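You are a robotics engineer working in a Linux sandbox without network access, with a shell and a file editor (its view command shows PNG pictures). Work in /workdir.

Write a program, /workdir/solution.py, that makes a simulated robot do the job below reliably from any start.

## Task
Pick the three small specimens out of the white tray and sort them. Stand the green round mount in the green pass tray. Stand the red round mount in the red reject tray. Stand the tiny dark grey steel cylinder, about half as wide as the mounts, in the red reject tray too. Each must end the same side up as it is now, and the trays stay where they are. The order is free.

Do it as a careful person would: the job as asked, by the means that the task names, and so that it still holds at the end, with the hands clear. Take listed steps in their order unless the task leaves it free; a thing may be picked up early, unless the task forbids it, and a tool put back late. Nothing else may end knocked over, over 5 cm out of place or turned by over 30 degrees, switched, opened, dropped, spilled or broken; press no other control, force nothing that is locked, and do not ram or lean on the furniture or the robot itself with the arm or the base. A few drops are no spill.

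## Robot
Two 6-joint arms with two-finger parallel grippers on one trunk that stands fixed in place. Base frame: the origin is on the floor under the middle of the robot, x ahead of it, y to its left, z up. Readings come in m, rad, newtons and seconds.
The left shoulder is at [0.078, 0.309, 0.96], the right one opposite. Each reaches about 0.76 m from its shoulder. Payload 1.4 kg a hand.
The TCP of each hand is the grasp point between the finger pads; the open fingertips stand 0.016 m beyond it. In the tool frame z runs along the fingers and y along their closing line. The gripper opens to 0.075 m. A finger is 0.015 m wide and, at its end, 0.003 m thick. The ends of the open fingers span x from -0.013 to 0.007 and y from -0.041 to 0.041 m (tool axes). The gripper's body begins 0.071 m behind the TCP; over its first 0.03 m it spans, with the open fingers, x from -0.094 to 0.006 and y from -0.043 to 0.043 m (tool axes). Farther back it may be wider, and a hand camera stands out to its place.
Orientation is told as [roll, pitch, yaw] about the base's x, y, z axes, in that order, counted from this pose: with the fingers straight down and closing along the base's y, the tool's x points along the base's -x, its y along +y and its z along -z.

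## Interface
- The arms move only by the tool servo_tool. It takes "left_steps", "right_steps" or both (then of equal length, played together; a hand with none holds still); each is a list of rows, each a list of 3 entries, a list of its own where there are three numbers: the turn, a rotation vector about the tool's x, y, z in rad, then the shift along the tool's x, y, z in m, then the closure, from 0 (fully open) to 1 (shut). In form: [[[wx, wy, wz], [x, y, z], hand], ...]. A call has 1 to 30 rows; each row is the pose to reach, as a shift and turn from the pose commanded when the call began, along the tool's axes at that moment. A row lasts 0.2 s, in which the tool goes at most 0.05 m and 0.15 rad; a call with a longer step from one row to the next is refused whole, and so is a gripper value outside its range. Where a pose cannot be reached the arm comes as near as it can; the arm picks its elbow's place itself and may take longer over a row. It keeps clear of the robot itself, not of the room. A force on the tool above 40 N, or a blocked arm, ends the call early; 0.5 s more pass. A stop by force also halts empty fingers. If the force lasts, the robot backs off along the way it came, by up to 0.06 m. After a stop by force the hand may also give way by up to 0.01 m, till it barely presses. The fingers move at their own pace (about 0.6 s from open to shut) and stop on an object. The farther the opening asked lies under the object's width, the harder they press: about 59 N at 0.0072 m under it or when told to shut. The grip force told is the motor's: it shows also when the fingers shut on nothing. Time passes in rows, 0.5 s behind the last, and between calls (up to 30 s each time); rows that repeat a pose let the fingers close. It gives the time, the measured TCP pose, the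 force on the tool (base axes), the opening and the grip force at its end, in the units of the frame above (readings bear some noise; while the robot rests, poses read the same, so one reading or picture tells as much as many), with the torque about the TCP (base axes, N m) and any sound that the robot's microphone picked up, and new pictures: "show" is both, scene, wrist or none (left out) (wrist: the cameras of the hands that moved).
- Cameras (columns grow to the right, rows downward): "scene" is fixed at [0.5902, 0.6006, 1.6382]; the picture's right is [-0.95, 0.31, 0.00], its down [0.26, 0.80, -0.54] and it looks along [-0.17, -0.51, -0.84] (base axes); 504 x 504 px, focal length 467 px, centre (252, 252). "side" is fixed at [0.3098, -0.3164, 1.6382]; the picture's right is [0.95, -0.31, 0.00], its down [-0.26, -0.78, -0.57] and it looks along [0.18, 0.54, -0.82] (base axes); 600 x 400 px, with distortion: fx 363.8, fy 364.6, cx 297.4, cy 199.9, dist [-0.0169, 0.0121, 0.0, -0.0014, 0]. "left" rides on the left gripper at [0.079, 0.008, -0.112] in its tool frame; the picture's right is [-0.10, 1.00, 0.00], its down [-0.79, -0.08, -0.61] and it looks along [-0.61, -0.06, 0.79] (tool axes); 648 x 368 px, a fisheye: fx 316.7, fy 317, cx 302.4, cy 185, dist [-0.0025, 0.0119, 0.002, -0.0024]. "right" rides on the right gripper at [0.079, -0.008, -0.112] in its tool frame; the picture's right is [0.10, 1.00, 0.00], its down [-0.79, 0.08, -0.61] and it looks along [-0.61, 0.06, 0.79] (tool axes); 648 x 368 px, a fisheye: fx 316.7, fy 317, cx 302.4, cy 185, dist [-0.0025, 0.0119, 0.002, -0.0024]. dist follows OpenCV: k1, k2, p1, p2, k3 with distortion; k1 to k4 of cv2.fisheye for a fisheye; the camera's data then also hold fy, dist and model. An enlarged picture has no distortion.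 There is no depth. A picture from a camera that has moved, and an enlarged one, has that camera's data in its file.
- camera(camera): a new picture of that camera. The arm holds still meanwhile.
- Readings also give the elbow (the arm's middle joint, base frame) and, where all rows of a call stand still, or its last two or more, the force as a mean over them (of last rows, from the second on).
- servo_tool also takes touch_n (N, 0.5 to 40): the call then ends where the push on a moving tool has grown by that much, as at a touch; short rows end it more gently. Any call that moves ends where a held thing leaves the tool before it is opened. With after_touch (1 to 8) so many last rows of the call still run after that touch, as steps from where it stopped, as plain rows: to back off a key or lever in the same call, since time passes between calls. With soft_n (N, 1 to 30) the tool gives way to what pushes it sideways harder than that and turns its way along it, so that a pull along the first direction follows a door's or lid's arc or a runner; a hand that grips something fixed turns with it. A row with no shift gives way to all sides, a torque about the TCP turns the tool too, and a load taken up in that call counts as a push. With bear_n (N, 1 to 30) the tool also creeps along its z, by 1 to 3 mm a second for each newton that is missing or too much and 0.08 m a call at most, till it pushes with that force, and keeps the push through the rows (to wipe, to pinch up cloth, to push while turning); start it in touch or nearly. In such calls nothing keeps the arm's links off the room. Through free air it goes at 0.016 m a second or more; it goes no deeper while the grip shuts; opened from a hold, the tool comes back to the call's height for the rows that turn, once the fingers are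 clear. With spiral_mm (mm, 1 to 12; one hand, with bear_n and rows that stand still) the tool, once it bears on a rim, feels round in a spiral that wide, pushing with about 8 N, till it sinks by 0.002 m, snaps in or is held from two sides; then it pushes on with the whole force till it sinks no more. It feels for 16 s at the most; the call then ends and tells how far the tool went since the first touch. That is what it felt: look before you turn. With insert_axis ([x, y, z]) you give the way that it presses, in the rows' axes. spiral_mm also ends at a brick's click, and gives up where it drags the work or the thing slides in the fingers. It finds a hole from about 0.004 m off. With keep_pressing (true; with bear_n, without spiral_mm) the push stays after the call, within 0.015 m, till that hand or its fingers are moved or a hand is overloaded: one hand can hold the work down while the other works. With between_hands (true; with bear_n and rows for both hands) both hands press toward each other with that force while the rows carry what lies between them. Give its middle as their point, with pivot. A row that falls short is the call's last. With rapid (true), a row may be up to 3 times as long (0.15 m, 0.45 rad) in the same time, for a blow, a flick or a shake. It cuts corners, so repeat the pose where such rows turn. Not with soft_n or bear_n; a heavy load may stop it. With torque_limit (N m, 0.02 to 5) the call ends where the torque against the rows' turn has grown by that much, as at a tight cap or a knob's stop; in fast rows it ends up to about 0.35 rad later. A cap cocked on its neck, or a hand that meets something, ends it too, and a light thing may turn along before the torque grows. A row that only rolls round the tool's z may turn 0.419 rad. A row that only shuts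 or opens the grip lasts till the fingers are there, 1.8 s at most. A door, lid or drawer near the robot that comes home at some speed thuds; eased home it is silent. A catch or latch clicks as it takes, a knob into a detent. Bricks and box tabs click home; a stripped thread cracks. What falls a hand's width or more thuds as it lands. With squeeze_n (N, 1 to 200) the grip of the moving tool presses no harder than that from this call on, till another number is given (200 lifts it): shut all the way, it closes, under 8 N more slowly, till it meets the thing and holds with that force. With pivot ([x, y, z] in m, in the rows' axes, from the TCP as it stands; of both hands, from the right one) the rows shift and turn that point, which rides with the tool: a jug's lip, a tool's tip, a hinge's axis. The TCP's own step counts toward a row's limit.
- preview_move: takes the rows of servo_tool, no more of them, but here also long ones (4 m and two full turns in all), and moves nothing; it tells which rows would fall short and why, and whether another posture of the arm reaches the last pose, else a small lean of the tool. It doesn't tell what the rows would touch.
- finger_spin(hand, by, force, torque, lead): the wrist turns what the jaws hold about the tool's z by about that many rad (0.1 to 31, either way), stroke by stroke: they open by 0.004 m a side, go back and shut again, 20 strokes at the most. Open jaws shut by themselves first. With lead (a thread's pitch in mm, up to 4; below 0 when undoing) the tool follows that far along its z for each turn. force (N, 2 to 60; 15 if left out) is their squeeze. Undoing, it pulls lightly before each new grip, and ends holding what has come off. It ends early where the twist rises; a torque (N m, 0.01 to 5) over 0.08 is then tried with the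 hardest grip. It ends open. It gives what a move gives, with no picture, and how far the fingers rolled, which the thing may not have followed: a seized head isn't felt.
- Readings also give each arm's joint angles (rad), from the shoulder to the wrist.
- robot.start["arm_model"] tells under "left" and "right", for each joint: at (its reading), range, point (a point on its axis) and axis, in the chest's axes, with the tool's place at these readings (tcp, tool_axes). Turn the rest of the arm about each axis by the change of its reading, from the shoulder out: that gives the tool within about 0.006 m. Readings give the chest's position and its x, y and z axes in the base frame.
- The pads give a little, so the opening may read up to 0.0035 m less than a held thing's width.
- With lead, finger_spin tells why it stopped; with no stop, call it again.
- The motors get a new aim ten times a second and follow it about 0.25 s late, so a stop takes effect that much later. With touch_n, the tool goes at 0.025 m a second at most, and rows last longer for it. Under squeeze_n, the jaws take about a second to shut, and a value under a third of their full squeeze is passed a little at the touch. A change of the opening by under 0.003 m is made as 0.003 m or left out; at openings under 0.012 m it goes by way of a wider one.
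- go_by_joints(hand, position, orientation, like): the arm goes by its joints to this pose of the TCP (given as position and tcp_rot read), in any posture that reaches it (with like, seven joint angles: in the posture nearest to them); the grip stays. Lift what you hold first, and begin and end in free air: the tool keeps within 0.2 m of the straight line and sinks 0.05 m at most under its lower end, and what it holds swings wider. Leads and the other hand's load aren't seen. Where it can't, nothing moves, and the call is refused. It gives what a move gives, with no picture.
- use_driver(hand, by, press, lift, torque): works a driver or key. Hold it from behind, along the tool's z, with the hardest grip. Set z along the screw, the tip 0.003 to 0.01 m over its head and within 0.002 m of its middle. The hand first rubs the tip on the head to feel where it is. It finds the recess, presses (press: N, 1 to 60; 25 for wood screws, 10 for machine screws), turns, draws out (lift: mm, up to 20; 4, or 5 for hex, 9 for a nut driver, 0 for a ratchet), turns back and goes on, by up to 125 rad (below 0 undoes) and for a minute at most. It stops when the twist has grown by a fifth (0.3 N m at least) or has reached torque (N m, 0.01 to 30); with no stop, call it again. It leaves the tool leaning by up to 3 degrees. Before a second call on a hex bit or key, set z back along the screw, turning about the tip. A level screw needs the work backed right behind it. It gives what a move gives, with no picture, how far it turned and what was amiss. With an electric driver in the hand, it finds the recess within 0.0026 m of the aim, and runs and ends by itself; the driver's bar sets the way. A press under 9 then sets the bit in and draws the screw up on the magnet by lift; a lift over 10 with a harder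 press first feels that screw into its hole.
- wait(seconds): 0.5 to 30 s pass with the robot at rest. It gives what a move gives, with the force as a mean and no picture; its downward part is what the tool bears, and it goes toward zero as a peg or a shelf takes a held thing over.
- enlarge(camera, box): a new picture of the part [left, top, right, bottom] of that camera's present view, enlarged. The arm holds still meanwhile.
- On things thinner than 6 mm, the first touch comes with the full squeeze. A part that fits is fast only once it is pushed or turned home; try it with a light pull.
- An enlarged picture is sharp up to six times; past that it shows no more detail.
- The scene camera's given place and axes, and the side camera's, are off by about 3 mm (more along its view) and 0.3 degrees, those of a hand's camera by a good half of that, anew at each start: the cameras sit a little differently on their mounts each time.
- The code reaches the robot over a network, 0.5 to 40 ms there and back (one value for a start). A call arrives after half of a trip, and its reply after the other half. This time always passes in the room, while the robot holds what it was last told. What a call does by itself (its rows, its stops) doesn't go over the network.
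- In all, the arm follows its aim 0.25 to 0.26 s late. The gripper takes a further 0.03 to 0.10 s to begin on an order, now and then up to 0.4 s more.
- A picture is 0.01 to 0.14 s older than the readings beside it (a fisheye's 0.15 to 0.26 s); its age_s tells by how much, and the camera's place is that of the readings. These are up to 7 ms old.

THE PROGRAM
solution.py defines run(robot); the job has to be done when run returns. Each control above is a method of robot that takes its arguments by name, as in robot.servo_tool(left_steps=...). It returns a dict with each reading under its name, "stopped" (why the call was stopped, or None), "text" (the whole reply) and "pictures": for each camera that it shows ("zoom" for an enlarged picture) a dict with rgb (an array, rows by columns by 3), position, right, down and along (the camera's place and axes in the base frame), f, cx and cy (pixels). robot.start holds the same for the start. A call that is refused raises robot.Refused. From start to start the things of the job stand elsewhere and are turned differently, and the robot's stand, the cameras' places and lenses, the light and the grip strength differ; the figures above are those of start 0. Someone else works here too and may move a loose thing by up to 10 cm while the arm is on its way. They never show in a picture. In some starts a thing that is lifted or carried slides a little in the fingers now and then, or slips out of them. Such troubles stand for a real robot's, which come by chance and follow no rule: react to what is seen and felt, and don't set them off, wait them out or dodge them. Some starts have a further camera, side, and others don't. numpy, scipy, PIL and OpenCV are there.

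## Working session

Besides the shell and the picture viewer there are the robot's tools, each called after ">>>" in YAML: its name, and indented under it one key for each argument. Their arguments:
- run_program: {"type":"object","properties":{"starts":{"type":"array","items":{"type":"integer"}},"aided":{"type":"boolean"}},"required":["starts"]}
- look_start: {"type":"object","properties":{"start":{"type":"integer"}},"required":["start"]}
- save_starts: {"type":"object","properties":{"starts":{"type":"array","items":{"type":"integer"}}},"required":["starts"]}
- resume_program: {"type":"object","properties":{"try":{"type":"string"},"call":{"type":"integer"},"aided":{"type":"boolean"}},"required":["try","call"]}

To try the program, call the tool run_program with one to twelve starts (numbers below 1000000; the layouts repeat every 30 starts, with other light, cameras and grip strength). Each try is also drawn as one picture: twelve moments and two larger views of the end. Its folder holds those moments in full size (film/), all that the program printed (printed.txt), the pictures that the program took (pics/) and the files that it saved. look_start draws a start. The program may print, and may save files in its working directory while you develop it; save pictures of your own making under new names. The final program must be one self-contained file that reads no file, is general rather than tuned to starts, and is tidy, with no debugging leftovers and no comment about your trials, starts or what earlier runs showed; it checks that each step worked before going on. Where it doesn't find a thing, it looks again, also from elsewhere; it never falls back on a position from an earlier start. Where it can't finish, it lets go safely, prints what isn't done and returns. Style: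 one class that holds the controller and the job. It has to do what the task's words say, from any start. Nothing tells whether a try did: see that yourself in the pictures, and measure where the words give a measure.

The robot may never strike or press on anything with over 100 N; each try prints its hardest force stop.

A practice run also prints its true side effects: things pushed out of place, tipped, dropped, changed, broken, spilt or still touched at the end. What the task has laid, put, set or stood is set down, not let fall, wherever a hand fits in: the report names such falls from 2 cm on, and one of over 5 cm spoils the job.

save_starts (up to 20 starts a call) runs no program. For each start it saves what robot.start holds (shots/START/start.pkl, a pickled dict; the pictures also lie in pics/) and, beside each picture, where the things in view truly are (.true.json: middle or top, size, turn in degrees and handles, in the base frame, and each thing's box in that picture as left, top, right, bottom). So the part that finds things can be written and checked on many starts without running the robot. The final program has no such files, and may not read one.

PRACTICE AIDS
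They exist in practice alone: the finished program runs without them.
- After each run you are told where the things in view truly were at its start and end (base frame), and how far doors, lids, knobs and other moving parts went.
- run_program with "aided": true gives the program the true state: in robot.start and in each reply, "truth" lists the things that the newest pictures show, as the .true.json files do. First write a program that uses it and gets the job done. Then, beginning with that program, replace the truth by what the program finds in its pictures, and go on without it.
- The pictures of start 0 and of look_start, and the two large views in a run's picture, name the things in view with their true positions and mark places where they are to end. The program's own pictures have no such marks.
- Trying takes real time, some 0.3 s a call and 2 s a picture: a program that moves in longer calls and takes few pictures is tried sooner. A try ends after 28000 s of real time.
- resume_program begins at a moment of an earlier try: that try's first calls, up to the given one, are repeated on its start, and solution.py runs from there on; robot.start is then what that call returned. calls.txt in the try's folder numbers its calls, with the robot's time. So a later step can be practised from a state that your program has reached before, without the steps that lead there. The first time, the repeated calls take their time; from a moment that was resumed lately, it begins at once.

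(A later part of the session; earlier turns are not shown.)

View /workdir/runs/008_start1/film.png

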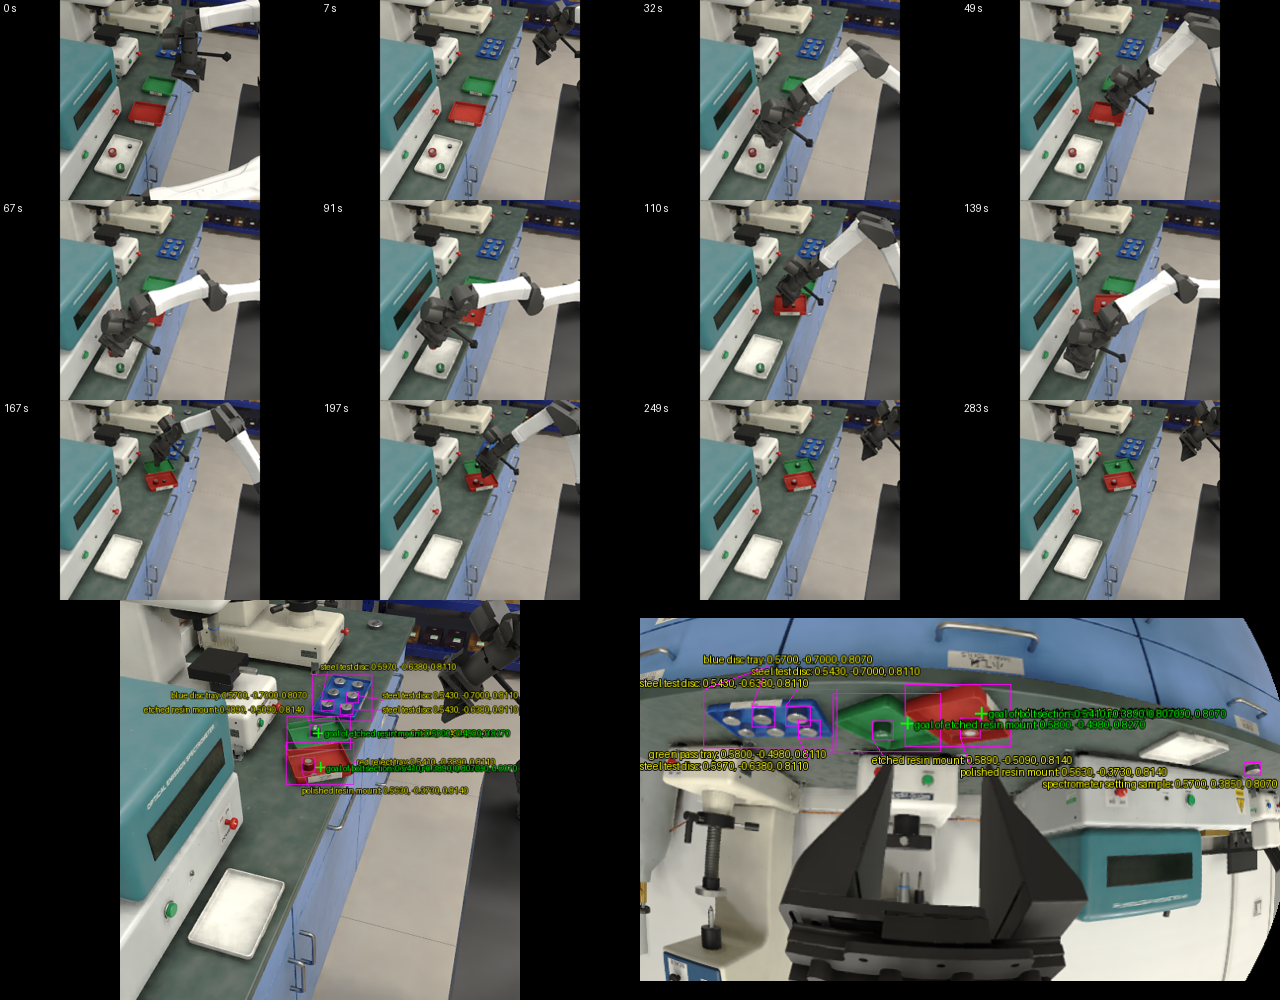

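```bash
cd /workdir/dev; cat p1_head.py p4_ctl.py
```

```text
"""Sort three specimens from the white tray into the pass tray and the reject tray.

The trays stand close in front of tall instruments, so the hands lean forward and keep their
bulk on the robot's side.  The fixed cameras give the overview.  The hand cameras measure how
each hand truly stands to a tray, and steer every grasp and every set-down.
"""
import itertools
from types import SimpleNamespace

import cv2
import numpy as np
from scipy.ndimage import map_coordinates
from scipy.spatial.transform import Rotation

# The workplace, in m.  A shape is length, width, height and corner radius.
BENCH_Z = 0.80
TRAY_FLOOR = 0.004
TRAY_WALL = 0.004
LABEL_LENGTH = 0.09
CHAMFER = 0.0012
WORK_AREA = ((0.28, -0.70), (0.72, 0.70))
TRAYS = {
    "white tray": ("white", (0.170, 0.120, 0.014, 0.008)),
    "red tray": ("red", (0.140, 0.110, 0.022, 0.008)),
    "green tray": ("green", (0.140, 0.110, 0.022, 0.008)),
}
SPECIMENS = {
    "steel cylinder": ("grey", (0.016, 0.016, 0.010, 0.008), "red tray"),
    "red mount": ("red", (0.030, 0.030, 0.020, 0.015), "red tray"),
    "green mount": ("green", (0.030, 0.030, 0.020, 0.015), "green tray"),
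}

# The hand, in its tool frame.  The y of a finger counts outward from its pad.
FULL_GAP = 0.075
NIP = np.array([0.006, 0.0, 0.016])  # the fingers' lowest corner when the hand leans
FINGERTIP = np.array([
    (0.0053, 0.0, -0.001), (0.006, 0.0, 0.0147), (0.0047, 0.0, 0.016), (-0.0058, 0.0, 0.016),
    (-0.021, 0.0, -0.001), (0.0053, 0.0058, -0.001), (0.006, 0.0026, 0.0147),
    (0.0047, 0.0026, 0.016), (-0.0058, 0.0026, 0.016), (-0.021, 0.0058, -0.001)])
FINGER = np.vstack([FINGERTIP, [(0.006, 0.0042, 0.007), (0.006, 0.012, -0.012), (0.006, 0.019, -0.025)]])
BULK = np.array([(-0.094, 0.05, -0.065), (0.099, 0.03, -0.097), (0.099, 0.0, -0.097), (0.05, 0.05, -0.07)])
WRIST = np.array([-0.044, 0.0, -0.1665])
WRIST_MOTOR = (0.095, 0.033)  # length from the wrist, and radius
ARM_SPAN = 0.68

# How the work is done.  Heights are those of the nip.
LEANS = np.radians([40, 46])
HAND_YAWS = np.radians(sorted(range(-90, 91, 15), key=abs))
TRAY_YAWS = np.radians(np.arange(0, 180, 7.5))
FINGER_ROOMS = (0.007, 0.004)
SQUEEZE_N = 30
PARKING = np.array([0.28, 0.45, 0.96])
LOOK_BACK = 0.095
LOOK_Z = BENCH_Z + 0.085
HOVER_Z = BENCH_Z + 0.042
TRIES = 6

UP = np.array([0.0, 0.0, 1.0])


# ----------------------------------------------------------------------------------- the job

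class SpecimenSorter:
    """Finds the trays and specimens, and carries each specimen to its tray.

    Poses in this class are true ones.  Each hand keeps the turn and the shift (hand.twist,
    hand.offset) that lead from its readings to its true pose.  A step that does not work out
    raises RuntimeError; the hands are then freed, and the specimen is looked for anew.
    """

    def __init__(self, robot):
        self.robot = robot
        self.reading = robot.start
        self.fixed_cameras = [name for name in ("scene", "side") if name in robot.start["pictures"]]
        self.hands = [self.make_hand(side) for side in ("left", "right")]
        self.things = {}
        self.last_seen = {}
        self.lane_x = np.inf
        self.back_x = np.inf

    def make_hand(self, side):
        model = self.reading["arm_model"][side]
        live = [i for i, axis in enumerate(model["axis"]) if np.any(axis)]
        at, limits, points, axes = (np.array(model[key], float)[live] for key in ("at", "range", "point", "axis"))
        chain = SimpleNamespace(
            at=at, limits=limits, points=points, axes=axes / np.linalg.norm(axes, axis=1, keepdims=True),
            tcp=np.array(model["tcp"]), tool=np.array(model["tool_axes"]).T,
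            chest=np.array(self.reading["chest position"]), chest_axes=np.array(self.reading["chest axes"]).T)
        hand = SimpleNamespace(
            side=side, chain=chain, shoulder=chain.chest + chain.chest_axes @ points[0],
            twist=np.eye(3), offset=np.zeros(3), measured=False, camera_shift=None,
            gap=FULL_GAP, parked=False, load=None, grip=None)
        hand.aim, hand.aim_axes = self.read_pose(hand)
        return hand

    def other(self, hand):
        return self.hands[hand is self.hands[0]]

    # ---- moving

    def read_pose(self, hand):
        """TCP and tool axes as the robot reads them."""
        return np.array(self.reading[hand.side + "_position"]), tool_axes(*self.reading[hand.side + "_tcp_rot"])

    def true_pose(self, hand):
        """Nip and tool axes as they truly are."""
        position, axes = self.read_pose(hand)
        axes = hand.twist @ axes
        return position + hand.offset + axes @ NIP, axes

    @staticmethod
    def as_read(hand, nip, axes):
        """What the robot reads when a hand truly has this nip and these axes."""
        return nip - axes @ NIP - hand.offset, hand.twist.T @ axes

    def miss(self, hand, nip):
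        """The way from where the nip is to where it should be."""
        return nip - self.true_pose(hand)[0]

    def lead(self, hand):
        """How far the command lies below the hand."""
        return self.read_pose(hand)[0][2] - hand.aim[2]

    def send(self, hand, shift, axes=None, speed=0.05, pause=1, **options):
        """Shift a hand's command straight and smoothly, and turn it to axes of the readings' frame."""
        spin = np.zeros(3) if axes is None else turn_vector(axes @ hand.aim_axes.T)
        rows = int(np.ceil(max(np.linalg.norm(shift) / (0.2 * speed), np.linalg.norm(spin) / 0.08, 1)))
        shares = np.arange(1, rows + 1) / rows
        shares = np.r_[shares - 0.5 * np.sin(2 * np.pi * shares) / (2 * np.pi), np.ones(pause)]
        closure = float(np.clip(1 - hand.gap / FULL_GAP, 0, 1))
        reached = 0.0
        for part in np.array_split(shares, len(shares) // 30 + 1):
            steps = [[(hand.aim_axes.T @ spin * share).tolist(), (hand.aim_axes.T @ shift * share).tolist(), closure]
                     for share in part - reached]
            self.reading = self.robot.servo_tool(**{hand.side + "_steps": steps}, **options)
            if self.reading["stopped"]:
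                hand.aim, hand.aim_axes = self.read_pose(hand)
                raise RuntimeError(f"the {hand.side} hand was stopped ({self.reading['stopped']})")
            hand.aim = hand.aim + shift * (part[-1] - reached)
            hand.aim_axes = turn(spin * (part[-1] - reached)) @ hand.aim_axes
            reached = part[-1]
            if hand.load and not self.holds(hand, hand.load):
                raise RuntimeError(f"the {hand.load.name} has left the fingers")

    def move(self, hand, nip, axes, tolerance):
        """Go straight to a pose, and make up for what the soft joints leave short."""
        position, read_axes = self.as_read(hand, nip, axes)
        if arm_posture(hand.chain, position, read_axes) is None:
            raise RuntimeError(f"the {hand.side} hand cannot reach {np.round(nip, 3)}")
        hand.parked = False
        sag = max(-self.lead(hand), 0) if nip[2] > self.true_pose(hand)[0][2] - 0.01 else 0
        self.send(hand, position + sag * UP - hand.aim, read_axes, 0.08 if hand.load else 0.15)
        for _ in range(2):
            miss = self.miss(hand, nip)
            miss[2] = max(miss[2], 0) + min(miss[2] + 0.008, 0)
            if np.linalg.norm(miss) > tolerance:
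                self.send(hand, 0.8 * miss)

    def rise(self, hand, z):
        """Go straight up to a height."""
        for _ in range(3):
            lacking = z - self.true_pose(hand)[0][2]
            if lacking > 0.003:
                self.send(hand, lacking * UP)

    def lower(self, hand, nip, beyond=0.0):
        """Come straight down onto a place, or beyond it, in ever shorter steps.

        Returns whether something stopped the hand on the way; it then rests there without pressing.
        """
        least_lead = np.inf
        for _ in range(20):
            step = self.miss(hand, nip)
            height = -step[2]
            if height + beyond < 0.001:
                break
            step[2] = -min(max(0.6 * height, 0.003), height + beyond)
            if height < 0.004:
                step[:2] = 0
            self.send(hand, step * [0.8, 0.8, 1], speed=0.04)
            least_lead = min(least_lead, self.lead(hand))
            pressed = self.lead(hand) - least_lead
            if pressed > 0.0045:
                self.send(hand, pressed * UP)
                return True
        return False

    def travel(self, hand, nip, axes, tolerance=0.005):
        """Go to a pose along the lane of the trays, with the other hand out of the way."""
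        self.park(self.other(hand))
        self.rise(hand, min(nip[2], HOVER_Z))
        start, start_axes = self.true_pose(hand)
        if abs(start[1] - nip[1]) > 0.06:
            for end, end_axes in ((start, start_axes), (nip, axes)):
                if end[0] > self.lane_x + 0.01:
                    self.move(hand, np.array([self.lane_x, end[1], max(end[2], nip[2])]), end_axes, 0.012)
        self.move(hand, nip, axes, tolerance)

    def park(self, hand):
        """Take a hand back to its own side."""
        if hand.parked:
            return
        self.rise(hand, HOVER_Z)
        nip = self.true_pose(hand)[0]
        if nip[2] < LOOK_Z - 0.01:
            self.send(hand, np.array([-LOOK_BACK / 2, 0, LOOK_Z - nip[2]]), speed=0.15)
        self.move(hand, PARKING * [1, np.sign(hand.shoulder[1]), 1], tool_axes(0, -LEANS[0], 0), 0.03)
        hand.parked = True

    def set_gap(self, hand, gap):
        """Open or shut the fingers, and give them time."""
        if gap != hand.gap:
            hand.gap = gap
            self.send(hand, np.zeros(3), pause=5 if gap == 0 else 3, squeeze_n=SQUEEZE_N)

    # ---- seeing

    def picture(self, camera, box=None):
        """A new view from a camera, or an enlarged one of a box in it."""
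        if box is None:
            return make_view(self.robot.camera(camera=camera)["pictures"][camera])
        return make_view(self.robot.enlarge(camera=camera, box=box)["pictures"]["zoom"])

    def fixed_picture(self, camera, area):
        """A fixed camera's view, enlarged about an area of the bench."""
        corners = np.array(list(itertools.product(*zip(*area), (BENCH_Z, BENCH_Z + 0.03))))
        return self.picture(camera, frame_box(make_view(self.robot.start["pictures"][camera]), corners))

    @staticmethod
    def in_tool_frame(view, reading, side):
        """A hand camera's view with its place told in the tool frame."""
        axes = tool_axes(*reading[side + "_tcp_rot"])
        return changed(view, eye=axes.T @ (view.eye - reading[side + "_position"]), axes=axes.T @ view.axes)

    def in_base_frame(self, hand, view):
        """A view told in the tool frame, put at its true place."""
        nip, axes = self.true_pose(hand)
        shift = np.zeros(3) if hand.camera_shift is None else hand.camera_shift
        return changed(view, eye=nip + axes @ (view.eye + shift - NIP), axes=axes @ view.axes)

    def hand_picture(self, hand, points=None):
        """A view from a hand, told in the tool frame; enlarged about points of that frame, if given."""
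        box = None
        if points is not None:
            start = self.robot.start
            box = frame_box(self.in_tool_frame(make_view(start["pictures"][hand.side]), start, hand.side), points)
        return self.in_tool_frame(self.picture(hand.side, box), self.reading, hand.side)

    def check_camera(self, hand):
        """Measure on the fingertips how the hand's camera sits off its nominal place."""
        self.set_gap(hand, 0.06)
        tips = both_sides(FINGERTIP, self.reading[hand.side + "_finger_gap"])
        view = self.hand_picture(hand, np.vstack(tips) * [1, 1.3, 1.5])
        _, shift, share = fit(view, likeness(view, "grey"), tips, np.zeros(3), [1e-5] * 3 + [0.003] * 3,
                              0.005 / pixel_size(view, NIP), lambda points: points[:, 2] > 0.001)
        if share > 0.6 and np.linalg.norm(shift) < 0.01:
            hand.camera_shift = -shift

    def register(self, hand, picture, name):
        """Find a tray in a hand's picture, and learn from it how the hand truly stands.

        The tray lies level on the bench, which gives the hand's tilt and height.  If it is about
        where it was, it gives the rest of the hand's pose too; otherwise it has been moved.
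        """
        pivot = self.read_pose(hand)[0] + hand.offset
        doubt = np.radians(3 if hand.measured else 6)
        view = self.in_base_frame(hand, picture)
        if hand.load:
            view = blanked(view, self.true_pose(hand)[0] + 1.25 * (solid(hand.load) - hand.load.foot - hand.grip.lift * UP))
        share, level, tray = level_by_tray(view, make_thing(name, BENCH_Z), pivot, doubt)
        if share < 0.45:
            return False
        known = self.things.get(name, tray)
        swing = turn(((known.yaw - tray.yaw + np.pi / 2) % np.pi - np.pi / 2) * UP)
        shift = known.foot - pivot - swing @ (tray.foot - pivot)
        if np.linalg.norm(turn_vector(swing)) > 2.3 * doubt or np.linalg.norm(shift[:2]) > 0.45 * doubt:
            known, swing, shift = tray, np.eye(3), np.zeros(3)
        shift[2] = BENCH_Z - tray.foot[2]
        self.things[name] = changed(known, foot=np.r_[known.foot[:2], BENCH_Z])
        hand.twist, hand.offset, hand.measured = swing @ level @ hand.twist, hand.offset + shift, True
        return True

    def trays(self):
        return [self.things[name] for name in TRAYS if name in self.things]

    def tray_under(self, point):
        """The tray that a point is over, or None."""
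        return next((tray for tray in self.trays() if outside(tray, point) < 0), None)

    def ground(self, points):
        """The places of points on what lies under them."""
        points = np.array(points, float)
        points[..., 2] = BENCH_Z + TRAY_FLOOR * np.any([outside(tray, points) < 0 for tray in self.trays()], axis=0)
        return points

    def in_sight(self, view, points, rise):
        """Which points no tray's wall hides, if the view shows the bench too high by rise."""
        rays = view.eye - points
        seen = np.ones(points.shape[:-1], bool)
        for tray in self.trays():
            depth = np.maximum(BENCH_Z + tray.shape[2] + rise + 0.001 - points[..., 2:], 0)
            at_rim = outside(tray, points + rays * depth / rays[..., 2:])
            seen &= (depth[..., 0] == 0) | np.where(outside(tray, points) < 0, at_rim < -TRAY_WALL, at_rim > 0)
        return seen

    def spot(self, view, name, area, rises=(0.0,)):
        """A specimen that stands in an area of a view, or None; rises are heights to allow for."""
        specimen = make_thing(name, BENCH_Z)
        step = specimen.shape[0] / 12
        feet = self.ground(grid(area, step))
        free = (feet[:, 0] < self.back_x + 0.015) | (feet[:, 2] > BENCH_Z)
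        for thing in self.things.values():
            if thing.name in SPECIMENS and thing.name != name and specimen.colour == "grey":
< truncated lines 315-404 >
...nd, key=lambda entry: -entry[0]):
            self.things[name] = changed(tray, foot=np.r_[tray.foot[:2], BENCH_Z])
            if name != "white tray" or np.isfinite(self.lane_x):
                return
            area = (solid(tray)[:, :2].min(axis=0), solid(tray)[:, :2].max(axis=0))
            if set(self.take_stock(self.fixed_picture(camera, area), area, SPECIMENS)) - {"steel cylinder"}:
                return
            self.things = {tray.name: tray for tray in self.trays() if tray.name != name}

    def sweep(self, name):
        """Look for a tray with the hands, from well in front of the bench."""
        for hand, y in itertools.product(self.hands, (0.35, 0.1)):
            nip = np.array([PARKING[0] + 0.04, y * np.sign(hand.shoulder[1]), LOOK_Z + 0.03])
            self.travel(hand, nip, tool_axes(0, -LEANS[0], 0), 0.02)
            if self.register(hand, self.hand_picture(hand), name):
                return

    def find_trays(self):
        """Make sure that all trays are known; the white one shows where the bench is free."""
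        for name, look in itertools.product(TRAYS, (self.survey, self.sweep)):
            if name not in self.things:
                for hand in self.hands:
                    self.park(hand)
                look(name)
        if "white tray" in self.things and not np.isfinite(self.lane_x):
            white = self.things["white tray"]
            self.lane_x, self.back_x = white.foot[0], solid(white)[:, 0].max()

    def find(self, name):
        """Look for a specimen, near its last place first: with the fixed cameras, then with the hands."""
        for hand in self.hands:
            self.park(hand)
        last = self.last_seen.get(name, self.trays()[0].foot)
        ys = [y for y in last[1] + 0.17 * np.array([0, -1, 1, -2, 2, -3, 3, -4, 4]) if abs(y) < WORK_AREA[1][1]]
        for y, camera in itertools.product(ys, self.fixed_cameras):
            near = min(self.trays(), key=lambda tray: abs(tray.foot[1] - y))
            area = self.around([near.foot[0], y], 0.09)
            if self.take_stock(self.fixed_picture(camera, (area[0] - 0.02, area[1] + 0.02)), area, [name]):
                return
        for tray in sorted(self.trays(), key=lambda tray: abs(tray.foot[1] - last[1])):
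            for hand in self.hands:
                if self.lookout(hand, tray.foot):
                    if self.take_stock(self.look_at(hand, tray, tray.foot[1]), self.around(tray.foot, 0.22), [name]):
                        return
        raise RuntimeError(f"the {name} cannot be found")

    # ---- planning

    @staticmethod
    def grips(specimen, held=None):
        """The ways for the fingers to stand at a specimen; a held one keeps its lean and lift."""
        width, _, height, _ = specimen.shape
        lifts = (height / 4, 0.75 * height - 0.003)
        return [SimpleNamespace(lean=lean, lift=lift, gap=width + 2 * room, axes=tool_axes(0, -lean, yaw),
                                cost=0.03 * abs(yaw) + 0.3 * lean + 30 * lift * lift / height - 5 * room)
                for lean, lift, room, yaw in itertools.product(LEANS, lifts, FINGER_ROOMS, HAND_YAWS)
                if held is None or (lean, lift) == (held.lean, held.lift)]

    def clearance(self, points, name):
        """Least distance from points to the trays' walls and to the specimens but one."""
        least = np.inf
        for thing in self.things.values():
            if thing.name != name:
                across = outside(thing, points)
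                if thing.name in TRAYS:
                    across = np.abs(across + TRAY_WALL / 2) - TRAY_WALL / 2
                above = points[:, 2] - thing.foot[2] - thing.shape[2]
                least = min(least, np.maximum(across, above).min())
        return least

    def can_work(self, hand, nip, axes, bend, limit):
        """Whether a hand reaches a pose with its elbow bent, and stays in front of some x."""
        if np.linalg.norm((nip - hand.shoulder)[:2]) > ARM_SPAN:
            return False
        if ((np.vstack(both_sides(BULK)) - NIP) @ axes.T + nip)[:, 0].max() > limit:
            return False
        angles = arm_posture(hand.chain, *self.as_read(hand, nip, axes))
        if angles is None or angles[2] < bend + (0 if hand.measured else 0.25):
            return False
        wrist = nip + axes @ (WRIST - NIP)
        motor = hand.twist @ arm_frames(hand.chain, angles)[3][4]
        motor *= -np.sign(motor @ axes[:, 0])
        return wrist[0] + WRIST_MOTOR[0] * motor[0] + WRIST_MOTOR[1] * np.hypot(*motor[1:]) < limit

    def choose(self, hand, specimen, places, bend=0.55, held=None):
        """The best of some (cost, foot) places for a hand and a specimen, with the grip, or None."""
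        options = [(cost + grip.cost, foot, grip) for (cost, foot), grip
                   in itertools.product(places, self.grips(specimen, held))
                   if np.linalg.norm((foot - hand.shoulder)[:2]) < ARM_SPAN]
        best, least = None, np.inf
        for cost, foot, grip in sorted(options, key=lambda option: option[0]):
            if cost >= least:
                break
            nip = foot + grip.lift * UP
            points = np.vstack(both_sides(FINGER, grip.gap) + both_sides(BULK))
            room = self.clearance((points - NIP) @ grip.axes.T + nip, specimen.name)
            cost += 6 * max(0.008 - room, 0)
            tray = self.tray_under(foot)
            limit = max(self.back_x, solid(tray)[:, 0].max() - 0.02) if tray else self.back_x
            if room > 0.001 and cost < least and self.can_work(hand, nip, grip.axes, bend, limit):
                best, least = (foot, grip), cost
        return best

    def places_in(self, tray, specimen):
        """Free (cost, foot) places in a tray; a tray for two specimens is filled from its ends."""
        shared = sum(entry[2] == tray.name for entry in SPECIMENS.values()) > 1
        wanted = tray.foot + np.outer([-1, 1], turn(tray.yaw * UP)[:, 0]) * (0.025 if shared else 0)
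        places = []
        for x, y in itertools.product(np.arange(-0.06, 0.061, 0.01), repeat=2):
            foot = tray.foot + [x, y, TRAY_FLOOR]
            room = self.clearance(foot[None], specimen.name) - specimen.shape[0] / 2
            if outside(tray, foot) < 0 and room > 0.012:
                cost = np.linalg.norm((wanted - foot)[:, :2], axis=1).min() + 0.3 * x + 2 * max(0.025 - room, 0)
                places.append((cost, foot))
        return places

    def destination(self, hand, specimen, held, bend=0.55):
        """Where a hand takes a specimen, with the grip: into its tray, or None."""
        return self.choose(hand, specimen, self.places_in(self.things[SPECIMENS[specimen.name][2]], specimen), bend, held)

    def relay(self, hand, specimen, held):
        """Where a hand leaves a specimen for the other one, with the grip, or None."""
        other = self.other(hand)
        if self.destination(other, specimen, None) is None:
            return None
        places = [(cost + (tray.name != "white tray"), foot)
                  for tray in self.trays() for cost, foot in self.places_in(tray, specimen)]
        for place in sorted(places, key=lambda place: place[0]):
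            choice = self.choose(other, specimen, [place], 0.75) and self.choose(hand, specimen, [place], 0.6, held)
            if choice:
                return choice
        return None

    def plan(self, specimen):
        """The hand that moves a specimen next: one that finishes the move, if there is one."""
        for bend in (1.2, 0.6):
            picks = [(hand, self.choose(hand, specimen, [(0, specimen.foot)], bend))
                     for hand in sorted(self.hands, key=lambda hand: hand.parked)]
            for hand, choice in picks:
                if choice and self.destination(hand, specimen, choice[1], bend):
                    return hand
        for hand, choice in picks:
            if choice and self.relay(hand, specimen, choice[1]):
                return hand
        del self.things[specimen.name]
        raise RuntimeError(f"no hand can bring the {specimen.name} to its tray")

    # ---- handling

    def holds(self, hand, specimen):
        """Whether the fingers are as far apart as the specimen is wide."""
        return -0.0055 < self.reading[hand.side + "_finger_gap"] - specimen.shape[0] < 0.002

    def approach(self, hand, name):
        """Bring the open fingers over a specimen, as a close look confirms; returns the grip."""
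        for _ in range(4):
            specimen = self.things[name]
            choice = self.choose(hand, specimen, [(0, specimen.foot)])
            if choice is None:
                raise RuntimeError(f"the {hand.side} hand cannot take the {name}")
            grip = choice[1]
            self.set_gap(hand, grip.gap)
            self.travel(hand, np.r_[specimen.foot[:2], HOVER_Z], grip.axes)
            specimen = self.close_look(hand, name)
            if specimen is None:
                break
            if np.linalg.norm(self.miss(hand, specimen.foot)[:2]) < 0.01:
                return grip
        raise RuntimeError(f"the {name} is not where it was")

    def pick(self, hand, name):
        """Take a specimen and lift it clear."""
        grip = self.approach(hand, name)
        if self.lower(hand, self.things[name].foot + (grip.lift + 0.009) * UP):
            raise RuntimeError(f"the fingers met something above the {name}")
        self.close_look(hand, name)
        specimen = self.things[name]
        nip = specimen.foot + grip.lift * UP
        if np.linalg.norm(self.miss(hand, nip)[:2]) > 0.007:
            raise RuntimeError(f"the {name} is not between the fingers")
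        if self.lower(hand, nip) and self.miss(hand, nip)[2] < -0.004:
            raise RuntimeError(f"the fingers met something beside the {name}")
        self.set_gap(hand, 0)
        del self.things[name]
        if not self.holds(hand, specimen):
            raise RuntimeError(f"the fingers missed the {name}")
        hand.load, hand.grip = specimen, grip
        self.rise(hand, HOVER_Z)

    def place(self, hand):
        """Carry the held specimen to its tray, or to the other hand's reach, and set it down."""
        specimen, checked = hand.load, None
        for _ in range(5):
            choice = self.destination(hand, specimen, hand.grip) or self.relay(hand, specimen, hand.grip)
            if choice is None:
                break
            foot, grip = choice
            tray = self.tray_under(foot)
            if checked and checked.name == tray.name and np.linalg.norm(checked.foot - tray.foot) < 0.03:
                self.set_down(hand, foot, grip)
                return
            self.travel(hand, np.array([min(foot[0], tray.foot[0] - 0.03), foot[1], HOVER_Z]), grip.axes, 0.01)
            picture = self.hand_picture(hand)
            if self.register(hand, picture, tray.name):
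                checked = tray
                inside = [name for name in SPECIMENS if name in self.things and outside(tray, self.things[name].foot) < 0]
                self.take_stock(self.in_base_frame(hand, picture), self.around(tray.foot, 0.08), inside)
            else:
                self.survey(tray.name)
        raise RuntimeError(f"the {hand.side} hand finds no place for the {specimen.name}")

    def set_down(self, hand, foot, grip):
        """Lower the held specimen onto a place till the ground stops it, let go and look at it."""
        specimen = hand.load
        self.travel(hand, np.r_[foot[:2], HOVER_Z], grip.axes)
        nip = foot + grip.lift * UP
        if not self.lower(hand, nip, beyond=0.015) or self.miss(hand, nip)[2] < -0.014:
            raise RuntimeError(f"the {specimen.name} did not come to rest where it should")
        self.note(changed(specimen, foot=self.true_pose(hand)[0]))
        hand.load = None
        self.set_gap(hand, grip.gap)
        self.rise(hand, HOVER_Z)
        if self.close_look(hand, specimen.name) is None:
            del self.things[specimen.name]

    def free(self, hand):
        """Leave a hand empty and clear of the trays: what it still holds goes back where it was."""
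        if hand.load and not self.holds(hand, hand.load):
            self.last_seen[hand.load.name] = self.true_pose(hand)[0]
            hand.load = None
        if hand.load:
            self.set_down(hand, hand.load.foot, hand.grip)
        elif hand.gap == 0 and self.reading[hand.side + "_finger_gap"] > 0.002:
            self.set_gap(hand, self.reading[hand.side + "_finger_gap"] + 2 * FINGER_ROOMS[1])
        self.rise(hand, HOVER_Z)

    # ---- the whole job

    def is_sorted(self, name):
        goal = self.things.get(SPECIMENS[name][2])
        return name in self.things and goal is not None and outside(goal, self.things[name].foot) < -TRAY_WALL

    def advance(self, name):
        """Take one step with a specimen: find it, or move it on."""
        self.find_trays()
        for needed in ("white tray", SPECIMENS[name][2]):
            if needed not in self.things:
                raise RuntimeError(f"the {needed} cannot be found")
        if name not in self.things:
            self.find(name)
            return
        foot = self.things[name].foot
        hand = self.plan(self.things[name])
        tray = min(self.trays(), key=lambda tray: outside(tray, foot))
        view = self.look_at(hand, tray, foot[1])
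        self.take_stock(view, self.around(foot, 0.13), [each for each in SPECIMENS if not self.is_sorted(each)])
        if not self.is_sorted(name) and self.plan(self.things[name]) is hand:
            self.pick(hand, name)
            self.place(hand)

    def run(self):
        troubles = dict.fromkeys(SPECIMENS, 0)
        confirmed = False
        for _ in range(TRIES * 2 * len(SPECIMENS)):
            pending = [name for name in SPECIMENS if not self.is_sorted(name) and troubles[name] < TRIES]
            if not pending and confirmed:
                break
            if not pending:
                self.things = {tray.name: tray for tray in self.trays()}
                confirmed = True
                continue
            name = min(pending, key=lambda name: (troubles[name] // 2, name in self.things))
            confirmed &= name not in self.things
            try:
                self.advance(name)
            except (RuntimeError, self.robot.Refused) as trouble:
                print(f"Trouble with the {name}: {trouble}.")
                troubles[name] += 1
                for hand in self.hands:
                    self.free(hand)
        for hand in self.hands:
            self.park(hand)
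        for name in SPECIMENS:
            if not self.is_sorted(name):
                print(f"Not done: the {name} is not in the {SPECIMENS[name][2]}.")
            elif not self.things[name].upright:
                print(f"Not done: the {name} does not show its top side.")


def run(robot):
    SpecimenSorter(robot).run()
```

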